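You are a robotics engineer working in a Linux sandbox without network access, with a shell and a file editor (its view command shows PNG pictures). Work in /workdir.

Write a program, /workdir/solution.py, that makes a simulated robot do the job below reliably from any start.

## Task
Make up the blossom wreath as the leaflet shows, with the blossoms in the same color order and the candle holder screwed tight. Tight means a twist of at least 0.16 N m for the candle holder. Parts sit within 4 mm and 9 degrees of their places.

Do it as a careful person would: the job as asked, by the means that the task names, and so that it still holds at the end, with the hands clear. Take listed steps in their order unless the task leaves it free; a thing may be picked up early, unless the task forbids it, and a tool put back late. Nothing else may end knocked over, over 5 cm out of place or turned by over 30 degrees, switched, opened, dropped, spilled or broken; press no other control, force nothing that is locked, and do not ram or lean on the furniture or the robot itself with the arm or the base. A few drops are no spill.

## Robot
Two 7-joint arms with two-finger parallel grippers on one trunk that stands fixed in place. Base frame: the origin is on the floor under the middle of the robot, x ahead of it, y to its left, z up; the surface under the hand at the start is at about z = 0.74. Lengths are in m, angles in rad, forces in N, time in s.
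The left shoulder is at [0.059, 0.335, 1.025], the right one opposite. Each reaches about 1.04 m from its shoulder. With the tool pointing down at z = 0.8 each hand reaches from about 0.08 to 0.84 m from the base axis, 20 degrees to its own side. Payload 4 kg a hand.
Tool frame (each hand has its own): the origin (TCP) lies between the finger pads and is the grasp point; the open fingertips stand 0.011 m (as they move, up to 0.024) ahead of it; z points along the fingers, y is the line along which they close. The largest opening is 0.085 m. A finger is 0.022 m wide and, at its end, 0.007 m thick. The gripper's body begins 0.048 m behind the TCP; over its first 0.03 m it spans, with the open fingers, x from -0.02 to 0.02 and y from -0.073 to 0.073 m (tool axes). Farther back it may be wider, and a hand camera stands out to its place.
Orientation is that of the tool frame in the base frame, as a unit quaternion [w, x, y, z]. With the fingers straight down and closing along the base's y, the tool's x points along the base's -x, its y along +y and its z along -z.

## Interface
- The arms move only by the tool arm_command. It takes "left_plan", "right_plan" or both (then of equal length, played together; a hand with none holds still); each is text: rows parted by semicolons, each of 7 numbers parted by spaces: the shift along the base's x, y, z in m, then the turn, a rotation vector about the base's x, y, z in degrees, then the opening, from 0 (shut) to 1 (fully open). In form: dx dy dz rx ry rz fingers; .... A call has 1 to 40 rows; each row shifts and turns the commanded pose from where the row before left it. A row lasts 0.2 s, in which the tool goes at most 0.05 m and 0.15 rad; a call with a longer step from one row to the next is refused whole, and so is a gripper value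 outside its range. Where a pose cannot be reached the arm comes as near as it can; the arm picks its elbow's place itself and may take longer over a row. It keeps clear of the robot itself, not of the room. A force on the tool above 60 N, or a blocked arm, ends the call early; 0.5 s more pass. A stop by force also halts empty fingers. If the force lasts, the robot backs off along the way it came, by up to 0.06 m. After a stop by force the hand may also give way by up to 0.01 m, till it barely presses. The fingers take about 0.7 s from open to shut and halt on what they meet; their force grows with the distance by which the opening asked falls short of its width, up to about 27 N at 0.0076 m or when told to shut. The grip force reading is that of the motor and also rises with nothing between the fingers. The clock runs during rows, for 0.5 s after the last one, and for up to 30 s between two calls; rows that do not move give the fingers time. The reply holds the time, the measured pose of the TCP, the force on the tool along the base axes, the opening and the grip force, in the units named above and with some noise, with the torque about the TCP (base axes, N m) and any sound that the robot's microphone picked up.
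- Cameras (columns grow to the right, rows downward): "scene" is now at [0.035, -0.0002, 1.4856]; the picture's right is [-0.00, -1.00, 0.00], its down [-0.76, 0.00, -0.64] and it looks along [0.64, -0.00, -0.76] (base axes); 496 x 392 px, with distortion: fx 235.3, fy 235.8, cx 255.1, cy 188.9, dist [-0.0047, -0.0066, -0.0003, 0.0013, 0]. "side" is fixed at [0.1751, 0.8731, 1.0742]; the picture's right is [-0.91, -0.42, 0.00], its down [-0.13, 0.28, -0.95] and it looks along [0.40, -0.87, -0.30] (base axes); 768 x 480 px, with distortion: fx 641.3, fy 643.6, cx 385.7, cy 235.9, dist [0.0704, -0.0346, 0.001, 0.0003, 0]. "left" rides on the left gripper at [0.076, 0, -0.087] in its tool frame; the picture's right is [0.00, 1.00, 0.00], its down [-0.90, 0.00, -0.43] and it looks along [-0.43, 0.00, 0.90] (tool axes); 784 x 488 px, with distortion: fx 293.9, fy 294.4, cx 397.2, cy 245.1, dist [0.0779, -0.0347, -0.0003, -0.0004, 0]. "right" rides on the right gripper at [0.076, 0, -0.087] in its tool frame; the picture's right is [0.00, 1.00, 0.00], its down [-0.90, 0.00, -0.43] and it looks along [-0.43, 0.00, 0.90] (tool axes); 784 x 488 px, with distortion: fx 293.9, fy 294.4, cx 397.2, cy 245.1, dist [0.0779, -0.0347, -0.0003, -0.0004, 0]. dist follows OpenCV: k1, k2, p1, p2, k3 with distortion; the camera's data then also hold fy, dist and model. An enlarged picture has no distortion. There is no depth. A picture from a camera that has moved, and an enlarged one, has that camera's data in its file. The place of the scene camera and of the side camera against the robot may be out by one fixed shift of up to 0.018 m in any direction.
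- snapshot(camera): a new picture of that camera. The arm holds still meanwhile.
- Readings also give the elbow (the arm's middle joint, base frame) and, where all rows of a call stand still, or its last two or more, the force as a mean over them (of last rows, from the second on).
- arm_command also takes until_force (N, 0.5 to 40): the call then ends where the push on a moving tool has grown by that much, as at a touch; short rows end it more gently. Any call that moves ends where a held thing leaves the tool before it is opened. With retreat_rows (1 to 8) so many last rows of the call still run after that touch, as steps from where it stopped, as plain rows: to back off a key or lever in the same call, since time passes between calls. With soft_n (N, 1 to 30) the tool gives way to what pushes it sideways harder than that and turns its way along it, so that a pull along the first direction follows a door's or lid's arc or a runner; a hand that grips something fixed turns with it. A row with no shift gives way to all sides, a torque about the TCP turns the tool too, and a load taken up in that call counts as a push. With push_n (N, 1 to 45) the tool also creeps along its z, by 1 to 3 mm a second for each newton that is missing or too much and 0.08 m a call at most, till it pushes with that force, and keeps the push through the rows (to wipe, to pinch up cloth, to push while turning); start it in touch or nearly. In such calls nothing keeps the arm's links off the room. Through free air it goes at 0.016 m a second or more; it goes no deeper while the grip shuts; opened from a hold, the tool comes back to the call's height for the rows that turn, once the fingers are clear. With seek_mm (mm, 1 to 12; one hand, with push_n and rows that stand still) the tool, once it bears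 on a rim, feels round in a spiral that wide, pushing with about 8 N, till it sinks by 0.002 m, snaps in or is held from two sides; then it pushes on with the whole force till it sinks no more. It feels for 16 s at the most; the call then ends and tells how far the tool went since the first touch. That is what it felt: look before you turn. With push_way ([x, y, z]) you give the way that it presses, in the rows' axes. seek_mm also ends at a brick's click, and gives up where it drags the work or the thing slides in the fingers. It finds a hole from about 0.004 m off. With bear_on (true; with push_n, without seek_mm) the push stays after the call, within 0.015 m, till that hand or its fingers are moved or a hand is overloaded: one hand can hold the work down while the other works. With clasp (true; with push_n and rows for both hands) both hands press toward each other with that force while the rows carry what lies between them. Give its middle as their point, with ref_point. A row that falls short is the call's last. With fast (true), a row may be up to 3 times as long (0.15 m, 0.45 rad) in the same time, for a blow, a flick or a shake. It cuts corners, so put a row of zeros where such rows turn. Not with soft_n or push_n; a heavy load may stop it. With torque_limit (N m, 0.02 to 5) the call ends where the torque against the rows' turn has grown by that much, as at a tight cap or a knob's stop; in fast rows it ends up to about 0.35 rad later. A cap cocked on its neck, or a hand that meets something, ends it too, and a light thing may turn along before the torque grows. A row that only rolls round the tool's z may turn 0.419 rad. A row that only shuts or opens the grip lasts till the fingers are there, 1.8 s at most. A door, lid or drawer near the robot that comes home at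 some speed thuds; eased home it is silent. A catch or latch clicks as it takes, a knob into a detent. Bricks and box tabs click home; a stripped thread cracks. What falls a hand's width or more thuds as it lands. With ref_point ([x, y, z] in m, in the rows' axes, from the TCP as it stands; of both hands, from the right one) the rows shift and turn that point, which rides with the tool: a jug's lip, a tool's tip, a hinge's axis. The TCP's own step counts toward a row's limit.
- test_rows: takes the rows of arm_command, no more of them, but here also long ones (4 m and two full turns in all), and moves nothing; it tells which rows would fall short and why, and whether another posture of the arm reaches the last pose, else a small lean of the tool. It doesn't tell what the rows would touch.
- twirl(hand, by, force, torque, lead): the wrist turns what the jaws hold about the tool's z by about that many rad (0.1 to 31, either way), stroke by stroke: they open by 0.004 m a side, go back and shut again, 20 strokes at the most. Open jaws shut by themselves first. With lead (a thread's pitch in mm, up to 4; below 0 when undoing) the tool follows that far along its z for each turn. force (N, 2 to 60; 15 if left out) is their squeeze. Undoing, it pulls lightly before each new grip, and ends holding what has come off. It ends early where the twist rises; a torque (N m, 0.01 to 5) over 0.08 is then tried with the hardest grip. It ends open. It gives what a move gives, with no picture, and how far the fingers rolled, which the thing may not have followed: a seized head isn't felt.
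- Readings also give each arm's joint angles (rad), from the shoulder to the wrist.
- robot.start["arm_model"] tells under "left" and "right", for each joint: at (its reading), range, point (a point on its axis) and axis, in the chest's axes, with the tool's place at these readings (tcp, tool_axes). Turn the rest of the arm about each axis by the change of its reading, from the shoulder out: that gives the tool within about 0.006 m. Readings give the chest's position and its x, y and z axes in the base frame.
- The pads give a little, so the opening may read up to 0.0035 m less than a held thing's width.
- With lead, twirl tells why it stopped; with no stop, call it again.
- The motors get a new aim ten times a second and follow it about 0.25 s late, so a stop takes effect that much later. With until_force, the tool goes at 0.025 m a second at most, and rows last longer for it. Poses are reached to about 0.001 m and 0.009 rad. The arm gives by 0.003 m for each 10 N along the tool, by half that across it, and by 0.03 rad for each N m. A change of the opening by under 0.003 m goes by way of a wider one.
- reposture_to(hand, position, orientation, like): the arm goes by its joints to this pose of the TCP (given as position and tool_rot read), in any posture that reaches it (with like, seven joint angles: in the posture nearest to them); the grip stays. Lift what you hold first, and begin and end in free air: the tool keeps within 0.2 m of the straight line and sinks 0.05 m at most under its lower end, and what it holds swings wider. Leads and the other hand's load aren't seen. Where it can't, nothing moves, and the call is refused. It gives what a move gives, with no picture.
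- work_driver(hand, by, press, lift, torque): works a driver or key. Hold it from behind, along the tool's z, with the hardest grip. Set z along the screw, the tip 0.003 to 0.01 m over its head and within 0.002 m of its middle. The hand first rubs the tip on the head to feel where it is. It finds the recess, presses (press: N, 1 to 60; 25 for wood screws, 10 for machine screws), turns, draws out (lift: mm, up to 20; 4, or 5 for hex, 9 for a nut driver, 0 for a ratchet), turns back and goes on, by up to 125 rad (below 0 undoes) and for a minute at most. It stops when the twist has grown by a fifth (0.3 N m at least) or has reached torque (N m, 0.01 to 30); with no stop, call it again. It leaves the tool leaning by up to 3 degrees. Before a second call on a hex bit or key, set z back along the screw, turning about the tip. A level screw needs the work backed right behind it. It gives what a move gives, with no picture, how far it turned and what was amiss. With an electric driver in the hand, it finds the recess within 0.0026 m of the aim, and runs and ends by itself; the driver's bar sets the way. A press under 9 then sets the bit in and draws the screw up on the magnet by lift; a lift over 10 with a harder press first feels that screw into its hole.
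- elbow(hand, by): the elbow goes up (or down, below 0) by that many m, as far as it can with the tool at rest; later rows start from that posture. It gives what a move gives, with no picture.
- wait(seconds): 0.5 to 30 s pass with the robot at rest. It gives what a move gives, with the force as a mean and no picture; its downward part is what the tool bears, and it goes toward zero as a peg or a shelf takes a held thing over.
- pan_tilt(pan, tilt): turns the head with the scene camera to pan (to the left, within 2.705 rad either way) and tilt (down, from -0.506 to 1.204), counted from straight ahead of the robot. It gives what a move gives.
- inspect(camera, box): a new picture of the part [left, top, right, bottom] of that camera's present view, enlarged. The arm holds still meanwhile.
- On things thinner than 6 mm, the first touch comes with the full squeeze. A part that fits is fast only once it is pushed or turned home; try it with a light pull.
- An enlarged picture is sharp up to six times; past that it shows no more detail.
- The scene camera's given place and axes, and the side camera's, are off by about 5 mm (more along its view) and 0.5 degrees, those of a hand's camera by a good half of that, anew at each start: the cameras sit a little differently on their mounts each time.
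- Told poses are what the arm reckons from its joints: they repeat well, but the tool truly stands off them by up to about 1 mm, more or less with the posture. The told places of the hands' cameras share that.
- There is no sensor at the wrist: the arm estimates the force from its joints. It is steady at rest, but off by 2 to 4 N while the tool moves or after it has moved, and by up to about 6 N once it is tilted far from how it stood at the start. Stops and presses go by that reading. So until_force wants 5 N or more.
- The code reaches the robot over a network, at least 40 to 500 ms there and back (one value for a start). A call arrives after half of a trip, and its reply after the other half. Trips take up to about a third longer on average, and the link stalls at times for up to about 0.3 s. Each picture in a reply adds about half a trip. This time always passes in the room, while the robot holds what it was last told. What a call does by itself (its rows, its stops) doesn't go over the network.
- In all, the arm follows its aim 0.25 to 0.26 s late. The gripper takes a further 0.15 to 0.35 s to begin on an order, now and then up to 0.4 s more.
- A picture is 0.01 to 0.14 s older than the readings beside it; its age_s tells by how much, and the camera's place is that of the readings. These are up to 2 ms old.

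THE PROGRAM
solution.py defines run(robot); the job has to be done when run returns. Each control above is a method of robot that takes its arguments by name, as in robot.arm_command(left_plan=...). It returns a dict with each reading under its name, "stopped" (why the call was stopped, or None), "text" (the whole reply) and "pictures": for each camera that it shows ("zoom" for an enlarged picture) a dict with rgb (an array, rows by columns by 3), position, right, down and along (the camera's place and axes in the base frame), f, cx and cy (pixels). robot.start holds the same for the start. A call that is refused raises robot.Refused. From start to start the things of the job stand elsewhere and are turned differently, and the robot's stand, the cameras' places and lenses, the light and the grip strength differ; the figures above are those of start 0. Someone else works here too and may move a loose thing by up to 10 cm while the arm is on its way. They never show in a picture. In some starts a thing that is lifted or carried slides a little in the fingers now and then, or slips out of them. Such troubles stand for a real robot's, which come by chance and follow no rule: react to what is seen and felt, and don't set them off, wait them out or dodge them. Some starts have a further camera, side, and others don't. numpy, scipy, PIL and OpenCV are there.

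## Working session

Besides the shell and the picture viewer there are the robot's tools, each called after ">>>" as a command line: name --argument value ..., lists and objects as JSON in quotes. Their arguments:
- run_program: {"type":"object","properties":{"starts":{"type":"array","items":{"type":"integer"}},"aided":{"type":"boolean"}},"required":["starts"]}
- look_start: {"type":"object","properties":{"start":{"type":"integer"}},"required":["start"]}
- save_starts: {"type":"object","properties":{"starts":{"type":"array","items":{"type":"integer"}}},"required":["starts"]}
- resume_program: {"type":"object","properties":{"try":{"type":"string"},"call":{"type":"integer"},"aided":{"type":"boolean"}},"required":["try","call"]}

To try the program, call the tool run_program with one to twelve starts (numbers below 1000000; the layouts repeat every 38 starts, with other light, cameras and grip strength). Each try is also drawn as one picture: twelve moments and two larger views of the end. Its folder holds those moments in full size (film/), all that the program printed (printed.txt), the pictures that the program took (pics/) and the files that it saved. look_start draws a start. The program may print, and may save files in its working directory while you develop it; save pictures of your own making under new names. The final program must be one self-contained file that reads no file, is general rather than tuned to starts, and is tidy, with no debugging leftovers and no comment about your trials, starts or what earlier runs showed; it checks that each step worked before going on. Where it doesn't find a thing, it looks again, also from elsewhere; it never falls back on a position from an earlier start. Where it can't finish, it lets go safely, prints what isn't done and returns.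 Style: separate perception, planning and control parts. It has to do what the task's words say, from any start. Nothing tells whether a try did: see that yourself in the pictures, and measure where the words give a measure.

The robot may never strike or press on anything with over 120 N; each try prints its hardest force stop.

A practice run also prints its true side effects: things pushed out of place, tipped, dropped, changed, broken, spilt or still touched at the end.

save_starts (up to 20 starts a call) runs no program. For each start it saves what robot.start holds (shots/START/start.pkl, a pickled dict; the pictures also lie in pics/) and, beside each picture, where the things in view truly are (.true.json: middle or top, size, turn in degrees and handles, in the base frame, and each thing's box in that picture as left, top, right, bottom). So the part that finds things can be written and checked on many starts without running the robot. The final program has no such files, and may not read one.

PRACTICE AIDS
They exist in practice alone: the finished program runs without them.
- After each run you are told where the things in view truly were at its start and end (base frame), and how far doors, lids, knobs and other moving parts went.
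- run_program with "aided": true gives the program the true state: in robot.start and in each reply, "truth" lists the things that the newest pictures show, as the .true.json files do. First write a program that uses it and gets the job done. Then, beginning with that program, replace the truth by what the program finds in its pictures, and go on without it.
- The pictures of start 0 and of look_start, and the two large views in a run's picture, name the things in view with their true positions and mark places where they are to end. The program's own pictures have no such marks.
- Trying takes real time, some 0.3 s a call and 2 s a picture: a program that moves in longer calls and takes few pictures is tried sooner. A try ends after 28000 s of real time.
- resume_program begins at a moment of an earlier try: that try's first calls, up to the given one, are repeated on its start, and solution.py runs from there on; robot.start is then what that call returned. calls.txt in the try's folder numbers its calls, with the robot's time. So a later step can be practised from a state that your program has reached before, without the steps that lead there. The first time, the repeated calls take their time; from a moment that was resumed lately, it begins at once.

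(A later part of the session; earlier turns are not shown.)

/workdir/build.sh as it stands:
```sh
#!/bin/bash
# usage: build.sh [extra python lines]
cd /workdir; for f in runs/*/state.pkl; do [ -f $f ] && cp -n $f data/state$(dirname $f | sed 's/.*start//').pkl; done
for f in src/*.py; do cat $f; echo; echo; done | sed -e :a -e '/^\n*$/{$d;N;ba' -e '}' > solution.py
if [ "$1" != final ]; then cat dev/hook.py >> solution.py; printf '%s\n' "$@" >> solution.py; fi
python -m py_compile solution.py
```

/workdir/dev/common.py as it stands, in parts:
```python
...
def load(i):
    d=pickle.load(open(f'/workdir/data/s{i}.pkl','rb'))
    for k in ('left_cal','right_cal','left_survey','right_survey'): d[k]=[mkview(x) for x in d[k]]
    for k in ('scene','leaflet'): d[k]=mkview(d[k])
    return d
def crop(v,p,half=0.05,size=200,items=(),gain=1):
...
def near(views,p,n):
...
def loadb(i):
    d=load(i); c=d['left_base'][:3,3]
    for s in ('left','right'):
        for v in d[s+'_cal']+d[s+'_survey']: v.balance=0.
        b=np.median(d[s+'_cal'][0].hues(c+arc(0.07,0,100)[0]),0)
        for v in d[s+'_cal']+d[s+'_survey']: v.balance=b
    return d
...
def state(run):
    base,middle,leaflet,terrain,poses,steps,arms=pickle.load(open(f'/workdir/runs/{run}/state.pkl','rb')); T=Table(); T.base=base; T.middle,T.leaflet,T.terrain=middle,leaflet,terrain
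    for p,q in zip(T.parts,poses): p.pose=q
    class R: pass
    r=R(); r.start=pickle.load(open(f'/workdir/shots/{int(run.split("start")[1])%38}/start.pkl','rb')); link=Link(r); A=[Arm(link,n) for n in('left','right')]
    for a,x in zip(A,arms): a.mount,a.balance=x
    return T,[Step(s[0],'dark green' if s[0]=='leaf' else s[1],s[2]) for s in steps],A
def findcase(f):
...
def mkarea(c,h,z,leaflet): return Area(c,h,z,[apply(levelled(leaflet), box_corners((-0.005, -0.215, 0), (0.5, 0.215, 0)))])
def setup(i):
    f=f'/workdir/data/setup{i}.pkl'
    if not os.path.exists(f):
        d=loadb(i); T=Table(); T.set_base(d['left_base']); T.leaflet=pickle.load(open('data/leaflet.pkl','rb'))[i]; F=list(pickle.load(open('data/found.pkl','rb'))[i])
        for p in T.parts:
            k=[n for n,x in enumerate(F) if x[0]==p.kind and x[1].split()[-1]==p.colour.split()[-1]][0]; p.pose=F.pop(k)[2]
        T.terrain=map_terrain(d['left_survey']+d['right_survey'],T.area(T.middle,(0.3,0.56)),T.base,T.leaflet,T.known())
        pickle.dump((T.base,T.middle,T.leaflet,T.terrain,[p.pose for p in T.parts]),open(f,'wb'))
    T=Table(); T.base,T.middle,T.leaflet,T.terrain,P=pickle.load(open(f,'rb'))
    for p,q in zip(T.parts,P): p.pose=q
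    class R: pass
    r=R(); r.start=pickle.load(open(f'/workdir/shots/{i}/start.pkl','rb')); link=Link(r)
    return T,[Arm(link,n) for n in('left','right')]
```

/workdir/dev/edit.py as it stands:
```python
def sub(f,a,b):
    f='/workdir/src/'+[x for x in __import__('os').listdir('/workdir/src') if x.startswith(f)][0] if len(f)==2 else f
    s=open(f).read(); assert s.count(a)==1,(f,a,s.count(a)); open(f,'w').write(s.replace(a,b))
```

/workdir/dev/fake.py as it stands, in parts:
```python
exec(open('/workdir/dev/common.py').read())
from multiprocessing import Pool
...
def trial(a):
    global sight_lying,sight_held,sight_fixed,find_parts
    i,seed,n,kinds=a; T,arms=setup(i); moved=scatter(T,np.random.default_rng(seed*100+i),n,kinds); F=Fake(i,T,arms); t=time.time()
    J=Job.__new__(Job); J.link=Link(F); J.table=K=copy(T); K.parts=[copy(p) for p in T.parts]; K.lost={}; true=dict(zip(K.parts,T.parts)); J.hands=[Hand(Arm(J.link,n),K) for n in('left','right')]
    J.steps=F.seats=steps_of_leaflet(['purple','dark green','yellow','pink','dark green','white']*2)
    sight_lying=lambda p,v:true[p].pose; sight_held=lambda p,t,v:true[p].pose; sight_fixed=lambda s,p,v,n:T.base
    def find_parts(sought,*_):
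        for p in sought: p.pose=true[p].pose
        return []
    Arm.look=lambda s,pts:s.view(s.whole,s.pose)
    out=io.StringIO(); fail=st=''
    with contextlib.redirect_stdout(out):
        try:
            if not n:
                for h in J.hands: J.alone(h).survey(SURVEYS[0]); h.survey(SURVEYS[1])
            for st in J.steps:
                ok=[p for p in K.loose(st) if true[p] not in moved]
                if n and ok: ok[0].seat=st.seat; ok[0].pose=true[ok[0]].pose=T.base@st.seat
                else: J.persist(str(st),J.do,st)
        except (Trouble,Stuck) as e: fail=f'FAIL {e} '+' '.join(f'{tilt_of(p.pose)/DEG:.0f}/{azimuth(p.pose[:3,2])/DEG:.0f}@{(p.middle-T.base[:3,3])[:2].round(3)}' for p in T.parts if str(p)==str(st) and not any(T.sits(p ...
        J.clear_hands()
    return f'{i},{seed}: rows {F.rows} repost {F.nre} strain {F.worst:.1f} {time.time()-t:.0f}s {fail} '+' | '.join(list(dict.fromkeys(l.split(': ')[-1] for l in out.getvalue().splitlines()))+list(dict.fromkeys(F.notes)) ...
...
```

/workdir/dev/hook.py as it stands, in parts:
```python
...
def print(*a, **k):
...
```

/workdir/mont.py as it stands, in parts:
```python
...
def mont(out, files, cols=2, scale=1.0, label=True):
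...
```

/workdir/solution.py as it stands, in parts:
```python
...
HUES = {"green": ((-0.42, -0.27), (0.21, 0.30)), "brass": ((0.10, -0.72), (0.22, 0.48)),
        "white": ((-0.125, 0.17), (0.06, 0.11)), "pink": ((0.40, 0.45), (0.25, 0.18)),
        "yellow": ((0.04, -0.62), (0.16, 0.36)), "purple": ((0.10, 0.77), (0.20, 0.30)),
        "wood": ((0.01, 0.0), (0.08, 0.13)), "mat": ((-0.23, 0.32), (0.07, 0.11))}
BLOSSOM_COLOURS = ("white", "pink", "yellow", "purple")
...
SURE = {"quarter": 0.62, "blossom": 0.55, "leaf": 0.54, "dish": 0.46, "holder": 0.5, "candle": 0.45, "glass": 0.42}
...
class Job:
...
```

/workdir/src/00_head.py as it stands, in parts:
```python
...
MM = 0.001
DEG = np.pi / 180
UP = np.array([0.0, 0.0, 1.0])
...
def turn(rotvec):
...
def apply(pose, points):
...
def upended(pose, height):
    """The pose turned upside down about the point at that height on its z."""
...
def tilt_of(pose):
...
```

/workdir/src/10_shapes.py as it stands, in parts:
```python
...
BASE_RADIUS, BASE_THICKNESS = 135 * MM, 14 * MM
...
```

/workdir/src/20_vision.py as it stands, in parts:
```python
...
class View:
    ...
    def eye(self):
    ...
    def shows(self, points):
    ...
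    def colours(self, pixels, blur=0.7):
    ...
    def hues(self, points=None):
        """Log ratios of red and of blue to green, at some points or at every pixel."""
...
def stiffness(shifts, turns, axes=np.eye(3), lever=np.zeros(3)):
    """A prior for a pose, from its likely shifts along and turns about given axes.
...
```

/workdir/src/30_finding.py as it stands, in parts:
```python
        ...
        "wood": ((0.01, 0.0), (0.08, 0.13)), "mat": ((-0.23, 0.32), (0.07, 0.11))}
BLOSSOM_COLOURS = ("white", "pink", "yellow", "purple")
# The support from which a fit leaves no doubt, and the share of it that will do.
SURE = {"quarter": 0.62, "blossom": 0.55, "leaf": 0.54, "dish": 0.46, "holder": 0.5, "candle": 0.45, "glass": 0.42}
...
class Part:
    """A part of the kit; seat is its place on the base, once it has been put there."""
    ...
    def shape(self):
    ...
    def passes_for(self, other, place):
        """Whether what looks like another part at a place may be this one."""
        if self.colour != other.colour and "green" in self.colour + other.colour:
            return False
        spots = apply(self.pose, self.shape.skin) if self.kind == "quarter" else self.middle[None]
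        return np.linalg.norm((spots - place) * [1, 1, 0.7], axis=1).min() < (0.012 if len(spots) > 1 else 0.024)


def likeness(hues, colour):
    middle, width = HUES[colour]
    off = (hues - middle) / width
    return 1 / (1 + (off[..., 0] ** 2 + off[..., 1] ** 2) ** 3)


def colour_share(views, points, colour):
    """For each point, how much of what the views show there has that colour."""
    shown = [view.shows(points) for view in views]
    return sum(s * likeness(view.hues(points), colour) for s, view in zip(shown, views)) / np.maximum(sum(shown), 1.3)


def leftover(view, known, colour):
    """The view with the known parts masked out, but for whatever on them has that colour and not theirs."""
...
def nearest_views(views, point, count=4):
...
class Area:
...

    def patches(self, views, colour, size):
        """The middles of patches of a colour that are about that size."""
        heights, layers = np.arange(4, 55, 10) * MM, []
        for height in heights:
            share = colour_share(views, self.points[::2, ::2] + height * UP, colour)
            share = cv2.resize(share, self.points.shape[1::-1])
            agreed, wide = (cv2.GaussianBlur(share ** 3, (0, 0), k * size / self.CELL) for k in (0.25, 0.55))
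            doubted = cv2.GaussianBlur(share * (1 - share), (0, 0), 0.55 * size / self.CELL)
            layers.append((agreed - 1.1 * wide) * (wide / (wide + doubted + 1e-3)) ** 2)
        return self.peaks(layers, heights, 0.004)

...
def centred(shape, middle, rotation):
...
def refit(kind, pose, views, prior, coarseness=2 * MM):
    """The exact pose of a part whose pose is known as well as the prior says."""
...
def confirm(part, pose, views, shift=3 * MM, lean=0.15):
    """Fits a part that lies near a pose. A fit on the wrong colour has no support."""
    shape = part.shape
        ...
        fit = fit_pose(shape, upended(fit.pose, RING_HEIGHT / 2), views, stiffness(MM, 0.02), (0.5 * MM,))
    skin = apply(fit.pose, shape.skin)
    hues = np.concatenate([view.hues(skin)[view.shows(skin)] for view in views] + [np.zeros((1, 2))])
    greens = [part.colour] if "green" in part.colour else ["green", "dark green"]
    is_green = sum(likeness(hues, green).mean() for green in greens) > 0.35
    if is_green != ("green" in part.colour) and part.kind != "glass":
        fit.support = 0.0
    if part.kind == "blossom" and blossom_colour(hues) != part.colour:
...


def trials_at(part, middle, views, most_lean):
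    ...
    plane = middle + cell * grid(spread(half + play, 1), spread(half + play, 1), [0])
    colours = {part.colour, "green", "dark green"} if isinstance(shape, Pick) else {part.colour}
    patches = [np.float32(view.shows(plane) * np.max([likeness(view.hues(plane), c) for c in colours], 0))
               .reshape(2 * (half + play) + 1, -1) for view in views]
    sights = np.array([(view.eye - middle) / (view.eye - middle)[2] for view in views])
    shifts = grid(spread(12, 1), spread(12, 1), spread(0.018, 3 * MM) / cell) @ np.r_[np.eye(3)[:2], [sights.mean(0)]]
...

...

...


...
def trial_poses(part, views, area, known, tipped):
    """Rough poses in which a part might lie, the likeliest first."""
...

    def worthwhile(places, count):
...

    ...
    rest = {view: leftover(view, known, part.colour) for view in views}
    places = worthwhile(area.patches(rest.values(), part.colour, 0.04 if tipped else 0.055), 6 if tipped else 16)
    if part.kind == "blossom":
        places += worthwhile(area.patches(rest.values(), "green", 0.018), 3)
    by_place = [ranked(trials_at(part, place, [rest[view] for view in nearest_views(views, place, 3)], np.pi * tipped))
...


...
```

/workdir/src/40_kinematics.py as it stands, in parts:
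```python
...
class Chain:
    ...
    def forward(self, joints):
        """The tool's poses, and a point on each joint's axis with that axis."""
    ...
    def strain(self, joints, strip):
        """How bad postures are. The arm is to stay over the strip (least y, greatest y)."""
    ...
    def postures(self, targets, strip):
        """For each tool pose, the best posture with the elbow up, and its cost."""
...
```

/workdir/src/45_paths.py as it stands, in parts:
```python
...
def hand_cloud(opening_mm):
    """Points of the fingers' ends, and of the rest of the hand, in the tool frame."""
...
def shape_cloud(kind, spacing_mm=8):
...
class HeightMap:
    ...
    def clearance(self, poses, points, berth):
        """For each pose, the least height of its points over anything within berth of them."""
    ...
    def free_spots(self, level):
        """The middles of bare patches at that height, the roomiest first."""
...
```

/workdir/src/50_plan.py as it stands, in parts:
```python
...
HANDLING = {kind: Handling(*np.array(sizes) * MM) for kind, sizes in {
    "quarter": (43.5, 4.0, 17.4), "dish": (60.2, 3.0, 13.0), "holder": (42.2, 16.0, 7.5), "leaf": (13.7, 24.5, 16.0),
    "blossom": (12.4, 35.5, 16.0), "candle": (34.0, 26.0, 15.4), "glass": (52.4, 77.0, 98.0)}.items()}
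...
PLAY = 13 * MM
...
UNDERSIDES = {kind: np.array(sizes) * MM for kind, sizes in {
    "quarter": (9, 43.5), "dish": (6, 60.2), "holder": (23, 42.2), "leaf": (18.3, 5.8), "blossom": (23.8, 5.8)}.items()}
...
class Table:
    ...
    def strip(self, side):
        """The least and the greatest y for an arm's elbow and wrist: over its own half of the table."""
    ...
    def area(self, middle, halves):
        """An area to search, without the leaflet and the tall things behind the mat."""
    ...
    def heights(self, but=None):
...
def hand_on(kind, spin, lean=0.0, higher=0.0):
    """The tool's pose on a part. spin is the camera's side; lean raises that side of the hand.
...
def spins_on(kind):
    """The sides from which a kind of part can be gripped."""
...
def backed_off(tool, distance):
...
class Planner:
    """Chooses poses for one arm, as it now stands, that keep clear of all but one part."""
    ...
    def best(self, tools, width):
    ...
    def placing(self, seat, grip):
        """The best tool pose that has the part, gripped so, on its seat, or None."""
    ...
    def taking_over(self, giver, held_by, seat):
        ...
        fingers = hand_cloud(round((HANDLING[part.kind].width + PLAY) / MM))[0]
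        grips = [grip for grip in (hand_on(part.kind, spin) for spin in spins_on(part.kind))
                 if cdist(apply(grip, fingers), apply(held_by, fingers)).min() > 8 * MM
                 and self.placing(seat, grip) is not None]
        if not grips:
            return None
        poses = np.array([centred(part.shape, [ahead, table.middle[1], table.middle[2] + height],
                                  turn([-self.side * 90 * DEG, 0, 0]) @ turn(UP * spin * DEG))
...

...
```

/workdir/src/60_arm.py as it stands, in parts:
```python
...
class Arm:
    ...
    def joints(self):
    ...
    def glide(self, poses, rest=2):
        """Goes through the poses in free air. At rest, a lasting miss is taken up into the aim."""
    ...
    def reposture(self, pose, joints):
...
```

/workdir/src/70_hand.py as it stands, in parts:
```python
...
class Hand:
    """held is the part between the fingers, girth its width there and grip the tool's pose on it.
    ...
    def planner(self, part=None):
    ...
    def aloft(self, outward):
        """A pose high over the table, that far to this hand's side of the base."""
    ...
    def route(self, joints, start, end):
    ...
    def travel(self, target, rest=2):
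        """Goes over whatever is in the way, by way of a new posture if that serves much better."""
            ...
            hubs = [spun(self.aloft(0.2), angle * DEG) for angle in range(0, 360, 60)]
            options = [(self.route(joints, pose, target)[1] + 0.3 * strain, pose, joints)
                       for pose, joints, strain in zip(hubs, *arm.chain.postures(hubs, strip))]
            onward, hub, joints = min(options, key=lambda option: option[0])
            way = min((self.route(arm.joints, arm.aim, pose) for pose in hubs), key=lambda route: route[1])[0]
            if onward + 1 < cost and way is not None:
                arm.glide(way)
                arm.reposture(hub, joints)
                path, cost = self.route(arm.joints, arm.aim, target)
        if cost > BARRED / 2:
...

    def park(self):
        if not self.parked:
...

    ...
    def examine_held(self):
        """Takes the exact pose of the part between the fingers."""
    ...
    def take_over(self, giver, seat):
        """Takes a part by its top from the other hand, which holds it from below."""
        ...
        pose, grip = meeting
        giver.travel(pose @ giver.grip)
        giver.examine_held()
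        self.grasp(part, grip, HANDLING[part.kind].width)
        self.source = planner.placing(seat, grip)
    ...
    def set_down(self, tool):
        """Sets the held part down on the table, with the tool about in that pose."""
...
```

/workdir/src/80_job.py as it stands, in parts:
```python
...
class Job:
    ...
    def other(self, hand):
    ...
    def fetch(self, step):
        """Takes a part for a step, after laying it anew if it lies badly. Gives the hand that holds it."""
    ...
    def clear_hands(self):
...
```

```bash
cd /workdir && cat > dev/t.py <<'E'
exec(open('/workdir/dev/common.py').read())
d=loadb(0); c=d['left_base'][:3,3]; V=d['left_survey']+d['right_survey']; A=mkarea(c,(0.3,0.56),c[2]-BASE_THICKNESS,pickle.load(open('data/leaflet.pkl','rb'))[0])
K=[Part(*x) for x in pickle.load(open('data/found.pkl','rb'))[0] if x[2] is not None]; t=np.array(d['start'][15]['centre']); print(d['start'][15])
p=Part('leaf','dark green'); rest=[leftover(v,K,p.colour) for v in V]; print(A.patches(rest,p.colour,0.04)[:5])
ims=[]
for v in near(V,t,3):
    l=v.hues(); w=copy(v); w.rgb=cv2.applyColorMap(np.uint8(np.clip((l[...,0]+0.8)/0.8,0,1)*255),cv2.COLORMAP_JET)[...,::-1]*leftover(v,K,p.colour).clear[...,None]; ims+=[crop(v,t,0.07,330,(),1.3),crop(w,t,0.07,330)]
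mont('v/a.png',ims,4)
for pose in trial_poses(p,V,A,K,True)[:10]:
    f=confirm(p,pose,nearest_views(V,pose[:3,3])); print(pose[:3,3],tilt_of(pose)/DEG,f.pose[:3,3],tilt_of(f.pose)/DEG,f.support)
E
time python dev/t.py
```

```text
{'name': 'leaf pick', 'centre': [0.697, -0.302, 0.762], 'size': [0.065, 0.067, 0.038], 'yaw': -82.0, 'tilt': 50, 'foot_top_z': [0.718, 0.807]}
[array([ 0.3761, -0.3275,  0.7519])]
[ 0.3576 -0.3291  0.7647] 108.0 [ 0.3557 -0.3229  0.7742] 127.62976504719929 0.0
[ 0.4004 -0.3277  0.7511] 72.0 [ 0.4054 -0.3347  0.7493] 58.079975350605864 0.0
[ 0.3586 -0.3344  0.7617] 108.00000000000001 [ 0.3547 -0.3243  0.7715] 120.07196949129406 0.0
[ 0.3571 -0.3229  0.7647] 108.0 [ 0.3559 -0.323   0.7738] 133.02828021742883 0.0
[ 0.3994 -0.3332  0.7482] 72.0 [ 0.4059 -0.3354  0.7508] 61.262042471783346 0.0
real	0m23.157s
user	0m14.008s
sys	0m0.463s
```

View /workdir/v/a.png

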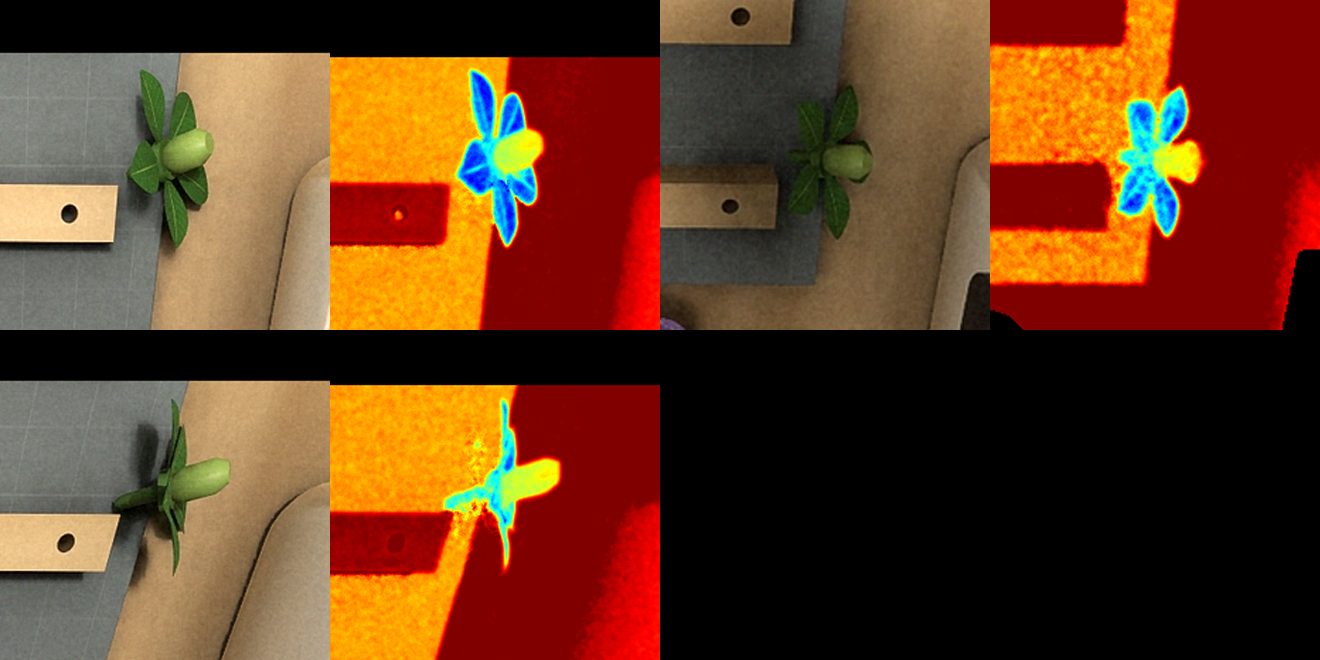

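```bash
cd /workdir && cat > dev/t2.py <<'E'
exec(open('dev/edit.py').read())
sub('30','''def likeness(hues, colour):
    middle, width = HUES[colour]
    off = (hues - middle) / width
    return 1 / (1 + (off[..., 0] ** 2 + off[..., 1] ** 2) ** 3)


def colour_share(views, points, colour):
    """For each point, how much of what the views show there has that colour."""
    shown = [view.shows(points) for view in views]
    return sum(s * likeness(view.hues(points), colour) for s, view in zip(shown, views)) / np.maximum(sum(shown), 1.3)
''','''def likeness(hues, *colours):
    """How well hues match any of some colours, from 0 to 1."""
    total = 0
    for (red, blue), (red_spread, blue_spread) in map(HUES.get, colours):
        off = ((hues[..., 0] - red) / red_spread) ** 2 + ((hues[..., 1] - blue) / blue_spread) ** 2
        total = total + 1 / (1 + off * off * off)
    return np.minimum(total, 1)


def colour_share(views, points, *colours):
    """For each point, how much of what the views show there has any of some colours."""
    shown = [view.shows(points) for view in views]
    total = sum(seen * likeness(view.hues(points), *colours) for seen, view in zip(shown, views))
    return total / np.maximum(sum(shown), 1.3)
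''')
sub('30','''BLOSSOM_COLOURS = ("white", "pink", "yellow", "purple")
''','''GREENS, BLOSSOM_COLOURS = ("green", "dark green"), ("white", "pink", "yellow", "purple")
''')
sub('30','''self.colour != other.colour and "green" in self.colour + other.colour''','''self.colour != other.colour and (self.colour in GREENS or other.colour in GREENS)''')
sub('30','''    def patches(self, views, colour, size):
        """The middles of patches of a colour that are about that size."""''','''    def patches(self, views, size, *colours):
        """The middles of patches of some colours that are about that size."""''')
sub('30','''+ height * UP, colour)''','''+ height * UP, *colours)''')
sub('30','''    greens = [part.colour] if "green" in part.colour else ["green", "dark green"]
    is_green = sum(likeness(hues, green).mean() for green in greens) > 0.35
    if is_green != ("green" in part.colour) and part.kind != "glass":
''','''    if (likeness(hues, *GREENS).mean() > 0.4) != (part.colour in GREENS) and part.kind != "glass":
''')
sub('30','''{part.colour, "green", "dark green"}''','''{part.colour, *GREENS}''')
sub('30','''    patches = [np.float32(view.shows(plane) * np.max([likeness(view.hues(plane), c) for c in colours], 0))
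               .reshape(2 * (half + play) + 1, -1) for view in views]
''','''    patches = [np.float32(view.shows(plane) * likeness(view.hues(plane), *colours)).reshape(2 * (half + play) + 1, -1)
               for view in views]
''')
sub('30','''    places = worthwhile(area.patches(rest.values(), part.colour, 0.04 if tipped else 0.055), 6 if tipped else 16)
''','''    colours = GREENS if part.kind == "leaf" else [part.colour]
    places = worthwhile(area.patches(rest.values(), 0.04 if tipped else 0.055, *colours), 6 if tipped else 16)
''')
sub('30','''area.patches(rest.values(), "green", 0.018)''','''area.patches(rest.values(), 0.018, *GREENS)''')
E
python dev/t2.py; sed -i 's/A.patches(rest,p.colour,0.04)/A.patches(rest,0.04,*GREENS)/' dev/t.py; time python dev/t.py; (UP=1 timeout 500 python dev/fake.py "[(i,1,3,('quarter','dish','holder','leaf','blossom')) for i in range(8)]" > v/fake.txt 2>&1; cat v/fake.txt)
```

```text
{'name': 'leaf pick', 'centre': [0.697, -0.302, 0.762], 'size': [0.065, 0.067, 0.038], 'yaw': -82.0, 'tilt': 50, 'foot_top_z': [0.718, 0.807]}
[array([ 0.3761, -0.3295,  0.7519]), array([ 0.7001, -0.2975,  0.7619])]
[ 0.6808 -0.3042  0.7528] 54.0 [ 0.6838 -0.3043  0.7499] 49.50934722758006 0.5777552389971004
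[ 0.3989 -0.328   0.7511] 72.0 [ 0.3965 -0.3288  0.7505] 70.99816355825594 0.22049892696897044
[ 0.7154 -0.2927  0.774 ] 126.0 [ 0.716  -0.294   0.7755] 130.35016898983892 0.2171308824073847
[ 0.3561 -0.3295  0.7647] 108.0 [ 0.3557 -0.3229  0.7742] 127.6374281915095 0.0
[ 0.6903 -0.3062  0.7421] 36.0 [ 0.6838 -0.3043  0.7499] 49.50589947241713 0.5787544812497921
[ 0.3629 -0.3345  0.7707] 108.00000000000001 [ 0.3558 -0.324   0.7714] 117.32752721595217 0.0
[ 0.7184 -0.2984  0.771 ] 126.0 [ 0.7105 -0.299   0.7761] 141.45213941761511 0.190150421887545
[ 0.3571 -0.3219  0.7647] 108.0 [ 0.3561 -0.3229  0.7739] 133.23125305254936 0.0
[ 0.7121 -0.292   0.7758] 144.0 [ 0.716  -0.2941  0.7755] 130.53137479996101 0.21476208966027235
[ 0.3986 -0.3168  0.7423] 54.0 [ 0.3983 -0.3256  0.7386] 46.60988029165397 0.0
multiprocessing.pool.RemoteTraceback: 
"""
Traceback (most recent call last):
  File "/workdir/dev/fake.py", line 82, in trial
    else: J.persist(str(st),J.do,st)
          ~~~~~~~~~^^^^^^^^^^^^^^^^^
  File "/workdir/src/80_job.py", line 34, in persist
    return action(*arguments)
  File "/workdir/src/80_job.py", line 183, in do
    hand = self.alone(holding[0]) if holding else self.fetch(step)
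                                                  ~~~~~~~~~~^^^^^^
  File "/workdir/src/80_job.py", line 140, in fetch
    part, hand, grip, width = self.handiest(step)
                              ~~~~~~~~~~~~~^^^^^^
  File "/workdir/src/80_job.py", line 129, in handiest
    self.search_table()
    ~~~~~~~~~~~~~~~~~^^
  File "/workdir/src/80_job.py", line 92, in search_table
    self.surveys += 1
    ^^^^^^^^^^^^
AttributeError: 'Job' object has no attribute 'surveys'
"""

The above exception was the direct cause of the following exception:

Traceback (most recent call last):
  File "/workdir/dev/fake.py", line 87, in <module>
    for r in Pool(2).imap(trial,eval(sys.argv[1])): print(r,flush=True)
             ~~~~~~~~~~~~^^^^^^^^^^^^^^^^^^^^^^^^^
AttributeError: 'Job' object has no attribute 'surveys'
real	0m34.807s
user	0m19.803s
sys	0m0.394s
```

```bash
cd /workdir && ps aux --sort=-%cpu | head -4 | cut -c1-160; rm -f data/setup0.pkl; sed -i 's/J.link=Link(F);/J.link=Link(F); J.surveys=0;/' dev/fake.py; (UP=1 timeout 560 python dev/fake.py "[(i,1,3,('quarter','dish','holder','leaf','blossom')) for i in range(1,9)]" > v/fake.txt 2>&1; cat v/fake.txt | cut -c1-700)
```

```text
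USER       PID %CPU %MEM    VSZ   RSS TTY      STAT START   TIME COMMAND
root      4004  0.4  0.0      0     0 ?        I    14:13   1:26 [kdamond.0]
root         1  0.3  0.3  66356 13692 ?        S<Ll 11:06   1:49 /process_api --firecracker-init --addr 0.0.0.0:2024 --max-ws-buffer-size 32768 --block-local-co
1,1: rows 833 repost 0 strain 0.1 81s FAIL all tries to dark green leaf have failed 145/-114@[-0.098 -0.157] the dark green leaf can't be passed from hand to hand | [set dish 90] | [set leaf 145]
2,1: rows 569 repost 2 strain 32.2 46s  
3,1: rows 648 repost 2 strain 31.5 47s  
4,1: rows 608 repost 2 strain 0.3 61s  
5,1: rows 606 repost 3 strain 0.2 62s  
6,1: rows 410 repost 0 strain 32.2 124s FAIL all tries to pink blossom have failed 90/90@[-0.055 -0.   ] the left hand can't get there | [set blossom 152]
7,1: rows 947 repost 0 strain 0.1 77s FAIL all tries to dark green leaf have failed 145/172@[-0.104 -0.133] the dark green leaf can't be passed from hand to hand | [set quarter 90] | [set leaf 145]
8,1: rows 565 repost 2 strain 1.1 43s  
```

```bash
cd /workdir && cat > dev/t.py <<'E'
import os; os.environ['UP']='1'
__name__='x'
exec(open('/workdir/dev/fake.py').read())
_to=Planner.taking_over
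def to(self,giver,held_by,seat):
    part=self.part; fingers = hand_cloud(round((HANDLING[part.kind].width + PLAY) / MM))[0]; G=[hand_on(part.kind, spin) for spin in spins_on(part.kind)]
    r=_to(self,giver,held_by,seat)
    print(part,'gaps',[round(cdist(apply(g, fingers), apply(held_by, fingers)).min()/MM) for g in G],sum(self.placing(seat,g) is not None for g in G),file=sys.stderr)
    if r: print('  giver',giver.chain.postures(r[0]@held_by,self.table.strip(giver.side)),'\n  taker',self.chain.postures(r[0]@r[1],self.table.strip(self.side)),r[0][:3,3],file=sys.stderr)
    return r
Planner.taking_over=to
_tr=Hand.travel
def tr(self,*a,**k):
    j=self.arm.joints; st=self.table.strip(self.arm.side)
    try: _tr(self,*a,**k)
    finally: print('     ',self.arm.name,j.round(2),self.arm.chain.strain(j,st).round(1),'->',self.arm.joints.round(2),self.arm.chain.strain(self.arm.joints,st).round(1),self.arm.chain.forward(self.arm.joints)[1][0,3].round(2),self.arm.link.robot.nre,file=sys.stderr)
Hand.travel=tr
TRIES=2
for a in eval(sys.argv[1]): print(trial(a))
E
python dev/t.py "[(i,1,3,('quarter','dish','holder','leaf','blossom')) for i in (1,6)]" 2>&1 | cut -c1-200
```

```text
      right [-0.67  0.68 -1.43  1.6   0.68  1.46  2.34] [0.] -> [-1.29  0.36 -1.22  1.66  0.35  1.37  1.59] [0.] [ 0.09 -0.47  1.42] 0
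      left [ 0.26  0.39 -0.42  1.37  0.16  1.42  2.46] [0.] -> [ 0.44  0.51  0.09  1.92 -0.07  0.72  0.7 ] [0.] [0.25 0.25 1.39] 0
brass dish gaps [2, 1, 7, 17, 26, 35, 26, 17, 7, 1, 2, 1, 2, 1, 7, 17, 26, 35, 26, 17, 7, 1, 2, 1] 24
  giver (array([[ 0.1479,  0.7749,  0.    ,  2.1413,  1.427 , -1.538 , -2.4046]]), array([0.2871])) 
  taker (array([[-0.1279,  0.7739,  0.    ,  2.149 , -1.4464,  1.5982, -0.3043]]), array([0.2943])) [ 0.42   -0.0437  1.0189]
      left [ 0.43  0.62  0.08  1.96 -0.09  0.56  0.72] [0.] -> [-0.31  0.91 -0.66  2.13 -1.6   1.05  0.79] [0.] [0.37 0.44 1.28] 0
      right [-1.29  0.36 -1.22  1.66  0.35  1.37  1.59] [0.] -> [-0.8   0.94 -0.7   2.08 -1.06  1.17 -0.55] [0.] [ 0.29 -0.58  1.27] 0
      left [-0.47  0.89 -0.59  2.14 -1.39  1.15  0.7 ] [0.1] -> [-0.62  0.13 -0.56  1.74  0.07  1.3   1.61] [0.] [0.1  0.36 1.44] 0
      right [-0.66  0.97 -0.78  2.13 -1.25  1.01 -0.43] [0.] -> [ 0.5   0.71 -0.13  1.56  0.11  0.88 -0.67] [0.] [ 0.3  -0.2   1.34] 0
      right [ 0.44  0.8  -0.13  1.26  0.11  1.08 -0.58] [0.] -> [ 0.28  0.72 -0.35  1.5   0.41  1.24  0.39] [0.] [ 0.33 -0.26  1.34] 0
dark green leaf gaps [13, 14, 15, 14, 13, 13, 13, 13, 13, 13, 13, 13, 13, 14, 15, 14, 13, 13, 13, 13, 13, 13, 13, 13] 0
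      right [ 0.26  0.76 -0.32  1.61  0.45  1.09  0.36] [0.] -> [ 0.25  0.74 -0.33  1.6   0.44  1.12  0.37] [0.] [ 0.33 -0.27  1.34] 0
      right [ 0.28  0.72 -0.35  1.5   0.41  1.24  0.39] [0.] -> [-0.07  0.81 -0.54  1.05  0.21  1.67  1.09] [0.] [ 0.36 -0.36  1.32] 0
      right [-0.07  0.81 -0.54  1.05  0.21  1.67  1.09] [0.] -> [-0.24  0.31 -0.65  1.87  0.24  0.92  1.09] [0.] [ 0.18 -0.37  1.43] 0
      right [-0.24  0.31 -0.65  1.87  0.24  0.92  1.09] [0.] -> [-0.58  0.62 -0.69  1.6  -0.01  1.16  1.51] [0.] [ 0.26 -0.47  1.37] 0
      right [-0.58  0.62 -0.69  1.6  -0.01  1.16  1.51] [0.] -> [ 0.3   0.9  -0.39  1.24  0.45  1.53  0.89] [0.] [ 0.37 -0.24  1.29] 0
dark green leaf gaps [14, 13, 13, 13, 14, 13, 13, 13, 14, 13, 13, 13, 14, 13, 13, 13, 13, 13, 13, 13, 13, 13, 13, 13] 0
      right [ 0.26  0.9  -0.38  1.41  0.48  1.36  0.86] [0.] -> [ 0.26  0.88 -0.39  1.4   0.47  1.39  0.87] [0.] [ 0.37 -0.25  1.29] 0
      right [ 0.3   0.89 -0.39  1.24  0.45  1.53  0.89] [0.] -> [-0.73  0.18 -0.4   1.67  0.07  1.31  1.89] [0.] [ 0.11 -0.38  1.44] 0
      left [ 0.38  0.74 -0.27  0.84  0.18  1.58  2.56] [0.] -> [-0.03  0.09  0.11  1.75 -0.01  1.29  1.71] [0.] [0.1  0.34 1.44] 0
      right [ 0.66  0.56  1.37  1.61 -0.56  1.43 -2.38] [0.] -> [ 1.6   1.17  1.2   2.15 -0.33  1.04 -2.52] [0.] [0.06 0.06 1.18] 0
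dark green leaf gaps [15, 13, 13, 13, 13, 13, 13, 13, 13, 13, 15, 17, 15, 13, 13, 13, 13, 13, 13, 13, 13, 13, 15, 17] 24
  giver (array([[-0.0699,  0.6588,  0.    ,  1.7858, -1.0655,  1.5714, -1.4698]]), array([0.2131])) 
  taker (array([[ 0.1084,  0.7763,  0.    ,  2.1465,  1.4653, -1.5473,  0.306 ]]), array([0.2968])) [ 0.4203 -0.068   1.018 ]
      right [ 1.5   1.2   1.14  2.3  -0.39  0.8  -2.43] [0.4] -> [ 0.33  0.72  0.61  1.8  -1.23  1.89 -1.33] [0.9] [ 0.33 -0.25  1.34] 0
      left [-0.03  0.09  0.11  1.75 -0.01  1.29  1.71] [0.] -> [ 0.1   0.79  0.27  2.16 -1.52  1.78 -2.82] [0.7] [0.36 0.31 1.32] 0
      right [ 0.19  0.74  0.64  1.67 -1.15  2.03 -1.35] [32.2] -> [-0.1   0.15  0.33  1.7  -0.05  1.3   2.02] [0.] [ 0.12 -0.34  1.44] 0
      left [ 0.25  0.78  0.2   2.15 -1.71  1.68 -2.85] [0.6] -> [ 0.96  1.12  0.58  0.63 -0.51  1.48 -2.47] [0.] [0.28 0.02 1.21] 0
      left [ 0.91  1.06  0.58  0.68 -0.5   1.49 -2.39] [0.] -> [ 0.04  0.09  0.19  1.76 -0.02  1.29  1.72] [0.] [0.1  0.33 1.44] 0
      right [-0.1   0.15  0.33  1.7  -0.05  1.3   2.02] [0.] -> [ 0.01  0.82  0.88  1.49 -0.55  1.21 -0.33] [0.] [ 0.37 -0.33  1.31] 0
pink blossom gaps [24, 24, 24, 24, 24, 24, 24, 24, 25, 25, 24, 24, 24, 24, 24, 24, 24, 24, 24, 24, 25, 25, 24, 24] 24
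  giver (array([[-0.0924,  0.6845,  0.    ,  1.7635, -1.0457,  1.615 , -1.527 ]]), array([0.2091])) 
  taker (array([[ 0.1084,  0.7755,  0.    ,  2.1475,  1.4653, -1.5473,  0.1317]]), array([0.2973])) [ 0.42   -0.079   1.0183]
      right [-0.01  0.88  0.84  1.57 -0.6   1.08 -0.28] [0.] -> [ 0.31  0.75  0.62  1.78 -1.22  1.95 -1.37] [1.4] [ 0.34 -0.25  1.33] 0
      left [ 0.04  0.09  0.19  1.76 -0.02  1.29  1.72] [0.] -> [ 0.04  0.09  0.19  1.76 -0.02  1.29  1.72] [0.] [0.1  0.33 1.44] 0
      left [ 0.04  0.09  0.19  1.76 -0.02  1.29  1.72] [0.] -> [ 0.04  0.09  0.19  1.76 -0.02  1.29  1.72] [0.] [0.1  0.33 1.44] 0
pink blossom gaps [24, 24, 24, 24, 24, 24, 24, 24, 25, 25, 24, 24, 24, 24, 24, 24, 24, 24, 24, 24, 25, 25, 24, 24] 24
  giver (array([[-0.0924,  0.6845,  0.    ,  1.7635, -1.0457,  1.6149, -1.527 ]]), array([0.2091])) 
  taker (array([[ 0.1084,  0.7755,  0.    ,  2.1475,  1.4653, -1.5473,  0.1317]]), array([0.2973])) [ 0.42   -0.079   1.0183]
      right [ 0.31  0.75  0.62  1.78 -1.22  1.95 -1.37] [1.4] -> [ 0.31  0.75  0.62  1.78 -1.22  1.95 -1.37] [1.4] [ 0.34 -0.25  1.33] 0
      left [ 0.04  0.09  0.19  1.76 -0.02  1.29  1.72] [0.] -> [ 0.04  0.09  0.19  1.76 -0.02  1.29  1.72] [0.] [0.1  0.33 1.44] 0
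      left [ 0.04  0.09  0.19  1.76 -0.02  1.29  1.72] [0.] -> [ 0.04  0.09  0.19  1.76 -0.02  1.29  1.72] [0.] [0.1  0.33 1.44] 0
      right [ 0.31  0.75  0.62  1.78 -1.22  1.95 -1.37] [1.4] -> [-0.    0.86  0.85  1.56 -0.59  1.11 -0.29] [0.] [ 0.38 -0.34  1.3 ] 0
      right [ 0.01  0.82  0.88  1.49 -0.55  1.21 -0.33] [0.] -> [-0.11  0.15  0.32  1.7  -0.05  1.3   2.02] [0.] [ 0.12 -0.34  1.44] 0
1,1: rows 328 repost 0 strain 0.1 28s FAIL all tries to dark green leaf have failed 145/-114@[-0.098 -0.157] the dark green leaf can't be passed from hand to hand | [set dish 90] | [set leaf 145]
6,1: rows 368 repost 0 strain 32.2 52s FAIL all tries to pink blossom have failed 90/90@[-0.055 -0.   ] the left hand can't get there | [set blossom 152]
```

```bash
cd /workdir && cat > dev/t2.py <<'E'
exec(open('dev/edit.py').read())
sub('50','''        grips = [grip for grip in (hand_on(part.kind, spin) for spin in spins_on(part.kind))
                 if cdist(apply(grip, fingers), apply(held_by, fingers)).min() > 8 * MM
                 and self.placing(seat, grip) is not None]
        if not grips:
            return None
''','''        for lean, higher in ((0, 0), (10, 3), (18, 1.5), (35, 1.5)):
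            grips = [hand_on(part.kind, spin, lean * DEG, higher * MM) for spin in spins_on(part.kind)]
            grips = [grip for grip in grips if cdist(apply(grip, fingers), apply(held_by, fingers)).min() > 8 * MM
                     and self.placing(seat, grip) is not None]
            if grips:
                break
        else:
            return None
''')
sub('70','''        giver.travel(pose @ giver.grip)
        giver.examine_held()
''','''        giver.travel(giver.aloft(0.2))
        giver.swing_to(pose @ giver.grip)
        giver.examine_held()
        self.swing_to(backed_off(part.pose @ grip, 0.12))
''')
sub('70','''    def park(self):''','''    def swing_to(self, pose):
        """Goes through free air to a pose, in the posture that suits it best."""
        self.parked = False
        self.arm.reposture(pose, self.arm.chain.postures(pose, self.table.strip(self.arm.side))[0][0])
        self.arm.glide([])

    def park(self):''')
sub('70','''            options = [(self.route(joints, pose, target)[1] + 0.3 * strain, pose, joints)
                       for pose, joints, strain in zip(hubs, *arm.chain.postures(hubs, strip))]
            onward, hub, joints = min(options, key=lambda option: option[0])
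''','''            options = [(self.route(joints, pose, target)[1] + 0.3 * strain, pose)
                       for pose, joints, strain in zip(hubs, *arm.chain.postures(hubs, strip))]
            onward, hub = min(options, key=lambda option: option[0])
''')
sub('70','''                arm.reposture(hub, joints)
''','''                self.swing_to(hub)
''')
E
python dev/t2.py; (UP=1 timeout 570 python dev/fake.py "[(i,1,3,('quarter','dish','holder','leaf','blossom')) for i in range(1,17)]" > v/fake.txt 2>&1; cat v/fake.txt | cut -c1-500)
```

```text
1,1: rows 192 repost 2 strain 0.0 41s FAIL all tries to brass dish have failed 90/-90@[-0.146 -0.   ] the left hand can't get there | [set dish 90]
2,1: rows 216 repost 2 strain 0.0 46s FAIL all tries to green quarter have failed 90/-90@[-0.095  0.   ] the left hand can't get there
3,1: rows 334 repost 4 strain 0.7 36s FAIL all tries to brass holder have failed 90/-90@[0.005 0.   ] the left hand can't get there
4,1: rows 518 repost 6 strain 0.2 16s  
5,1: rows 522 repost 7 strain 33.5 18s  
6,1: rows 537 repost 9 strain 2.4 31s  
7,1: rows 508 repost 6 strain 0.1 24s  [set quarter 90] | [set leaf 90] | [set blossom 90]
8,1: rows 210 repost 2 strain 0.2 41s FAIL all tries to green quarter have failed 90/-90@[-0.045 -0.   ] the left hand can't get there
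9,1: rows 166 repost 2 strain 0.0 48s FAIL all tries to brass holder have failed 90/-90@[-0.095  0.   ] the left hand can't get there
10,1: rows 540 repost 6 strain 0.4 27s  
11,1: rows 571 repost 6 strain 0.6 24s  [set quarter 90] | [set blossom 90]
12,1: rows 528 repost 6 strain 0.3 17s  [set quarter 90] | [set blossom 90]
13,1: rows 406 repost 6 strain 0.8 67s FAIL all tries to brass dish have failed 90/-90@[ 0.005 -0.   ] the right hand can't get there
14,1: rows 223 repost 2 strain 0.3 48s FAIL all tries to green quarter have failed 90/-90@[ 0.005 -0.   ] the left hand can't get there
15,1: rows 212 repost 2 strain 0.0 49s FAIL all tries to brass dish have failed 90/-90@[-0.145 -0.   ] the left hand can't get there | [set dish 90]
16,1: rows 183 repost 2 strain 0.0 36s FAIL all tries to green quarter have failed 180/-82@[0.101 0.365] 90/-90@[-0.045  0.   ] the left hand can't get there
```

```bash
cd /workdir && python dev/t.py "[(i,1,3,('quarter','dish','holder','leaf','blossom')) for i in (2,)]" 2>&1 | cut -c1-200 | head -20; python - <<'E'
import pickle
print(pickle.load(open('/workdir/shots/0/start.pkl','rb'))['arm_model']['left']['range'])
E
```

```text
      right [-0.83  0.61 -1.53  1.56  0.61  1.56  2.44] [0.] -> [-1.29  0.37 -1.22  1.66  0.35  1.36  1.59] [0.] [ 0.09 -0.47  1.42] 0
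      left [ 0.21  0.64 -0.51  1.2   0.3   1.38  2.45] [0.] -> [ 0.68  0.57  0.73  1.95 -0.52  0.81 -1.59] [0.] [0.24 0.19 1.38] 0
green quarter gaps [18, 5, 1, 0, 1, 5, 18, 18, 5, 1, 0, 1, 5, 18] 14
  giver (array([[ 0.119 ,  0.7569,  0.    ,  2.1294,  1.4561, -1.541 , -2.348 ]]), array([0.2912])) 
  taker (array([[-0.0947,  0.8924,  0.    ,  1.9907, -1.4796,  1.5949,  0.2664]]), array([0.2959])) [ 0.4252 -0.032   1.0264]
      left [ 0.61  0.67  0.63  2.   -0.63  0.68 -1.5 ] [0.] -> [ 0.47  0.19 -0.02  1.64  0.    1.31  1.08] [0.] [0.13 0.3  1.44] 0
      right [-0.37  0.91  0.    1.9  -1.22  1.69  0.21] [0.] -> [-0.3   0.9  -0.04  1.94 -1.3   1.62  0.23] [0.] [ 0.37 -0.43  1.29] 2
      left [-0.03  0.76  0.07  2.14  1.64 -1.64 -2.34] [0.] -> [-0.03  0.76  0.07  2.14  1.64 -1.64 -2.34] [0.] [0.35 0.34 1.33] 2
      left [-0.03  0.76  0.07  2.14  1.64 -1.64 -2.34] [0.] -> [-0.03  0.76  0.07  2.14  1.64 -1.64 -2.34] [0.] [0.35 0.34 1.33] 2
      left [-0.03  0.76  0.07  2.14  1.64 -1.64 -2.34] [0.] -> [-0.03  0.76  0.07  2.14  1.64 -1.64 -2.34] [0.] [0.35 0.34 1.33] 2
      right [-0.17  0.9  -0.1   1.99 -1.45  1.52  0.26] [0.] -> [ 0.95  0.86  0.4   1.32 -0.35  1.03 -0.23] [0.] [ 0.25 -0.07  1.3 ] 2
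      right [ 0.95  0.81  0.41  1.28 -0.33  1.12 -0.25] [0.] -> [ 0.01  0.16  0.48  1.7  -0.07  1.31  2.05] [0.] [ 0.13 -0.34  1.44] 2
2,1: rows 188 repost 2 strain 0.0 18s FAIL all tries to green quarter have failed 90/-90@[-0.095  0.   ] the left hand can't get there
[[-3.05433, 3.05433], [-2.19911, 2.19911], [-3.05433, 3.05433], [0.03491, 2.53073], [-3.05433, 3.05433], [-2.04204, 2.04204], [-3.05433, 3.05433]]
```

```bash
cd /workdir && cat > dev/t2.py <<'E'
exec(open('dev/edit.py').read())
sub('70','''            way = min((self.route(arm.joints, arm.aim, pose) for pose in hubs), key=lambda route: route[1])[0]
            if onward + 1 < cost and way is not None:
                arm.glide(way)
''','''            way, effort = min((self.route(arm.joints, arm.aim, pose) for pose in hubs), key=lambda route: route[1])
            if effort > 5 and arm.aim[2, 3] > hub[2, 3] - 0.1:
                way = []
            if onward + 1 < cost and way is not None:
                arm.glide(way)
''')
E
python dev/t2.py; (UP=1 timeout 570 python dev/fake.py "[(i,1,3,('quarter','dish','holder','leaf','blossom')) for i in range(1,20)]" > v/fake.txt 2>&1; cat v/fake.txt | cut -c1-500)
```

```text
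1,1: rows 502 repost 7 strain 0.1 24s  [set dish 90] | [set leaf 90] | [set blossom 90]
2,1: rows 537 repost 7 strain 0.4 21s  
3,1: rows 557 repost 8 strain 31.5 17s  
4,1: rows 518 repost 6 strain 0.2 17s  
5,1: rows 494 repost 7 strain 0.2 20s  
6,1: rows 537 repost 9 strain 2.4 29s  
7,1: rows 508 repost 6 strain 0.1 17s  [set quarter 90] | [set leaf 90] | [set blossom 90]
8,1: rows 472 repost 7 strain 0.4 17s  
9,1: rows 563 repost 7 strain 0.1 22s  
10,1: rows 540 repost 6 strain 0.4 17s  
11,1: rows 571 repost 6 strain 0.6 18s  [set quarter 90] | [set blossom 90]
12,1: rows 528 repost 6 strain 0.3 11s  [set quarter 90] | [set blossom 90]
13,1: rows 529 repost 8 strain 0.8 21s  
14,1: rows 543 repost 7 strain 0.7 19s  
15,1: rows 532 repost 7 strain 0.1 17s  [set dish 90] | [set blossom 90]
16,1: rows 469 repost 8 strain 0.2 16s  
17,1: rows 503 repost 8 strain 0.6 16s  
18,1: rows 505 repost 6 strain 0.4 19s  
19,1: rows 539 repost 6 strain 0.1 20s  
```

```bash
cd /workdir && cat > dev/t2.py <<'E'
exec(open('dev/edit.py').read())
sub('30','''    skin = apply(fit.pose, shape.skin)
    hues = np.conc''','''    if part.kind == "dish" and tilt_of(fit.pose) < 90 * DEG:
        upturned = refit(part.kind, upended(fit.pose, shape.height / 2), views, stiffness(shift, lean))
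        fit = upturned if fit.support < min(SURE["dish"], 0.65 * upturned.support) else fit
    skin = apply(fit.pose, shape.skin)
    hues = np.conc''')
open('dev/hook.py','a').write('''FLIP = lambda step: False
_do = Job.do; _flipped = []
def _flipping(self, step):
    global hand_on
    if step not in _flipped and FLIP(step):
        _flipped.append(step); hand = self.fetch(step); part = hand.held; other = self.other(hand); h, w = UNDERSIDES[step.kind]; H = HANDLING[step.kind]
        keep = hand_on, Planner.placing, H.width
        hand_on = lambda *a: upended(np.eye(4), h) @ keep[0](*a); Planner.placing = lambda *a: np.eye(4); H.width = w
        try: other.take_over(hand, step.seat)
        finally: hand_on, Planner.placing, H.width = keep
        P = other.planner(part); T = []
        for spot in P.heights.free_spots(self.table.middle[2]):
            for a in range(0, 360, 30):
                rest = centred(part.shape, spot, turn(UP * a * DEG) @ turn([np.pi, 0, 0])); rest[2, 3] = spot[2] + shape_cloud(part.kind)[:, 2].max()
                if P.heights.clearance(rest, shape_cloud(part.kind), 0.015)[0] > -0.002: T.append(rest @ other.grip)
        other.set_down(P.best(T, w + PLAY))
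    return _do(self, step)
Job.do = _flipping
_persist = Job.persist; SKIP = False
def _skipping(self, aim, *a):
    try: return _persist(self, aim, *a)
    except Stuck as e:
        if not SKIP: raise
        print('SKIPPED', e); self.clear_hands()
Job.persist = _skipping
''')
E
python dev/t2.py; ./build.sh "KEEP=lambda s:(_F.extend([s[3],s[4],s[5],s[9],s[11]]),s[:12])[1]" "_F=[]" "FLIP=lambda s:s in _F" "SKIP=True"; ls data/state*
```

```text
data/state0.pkl
data/state10.pkl
data/state13.pkl
data/state14.pkl
data/state2.pkl
data/state3.pkl
data/state8.pkl
```

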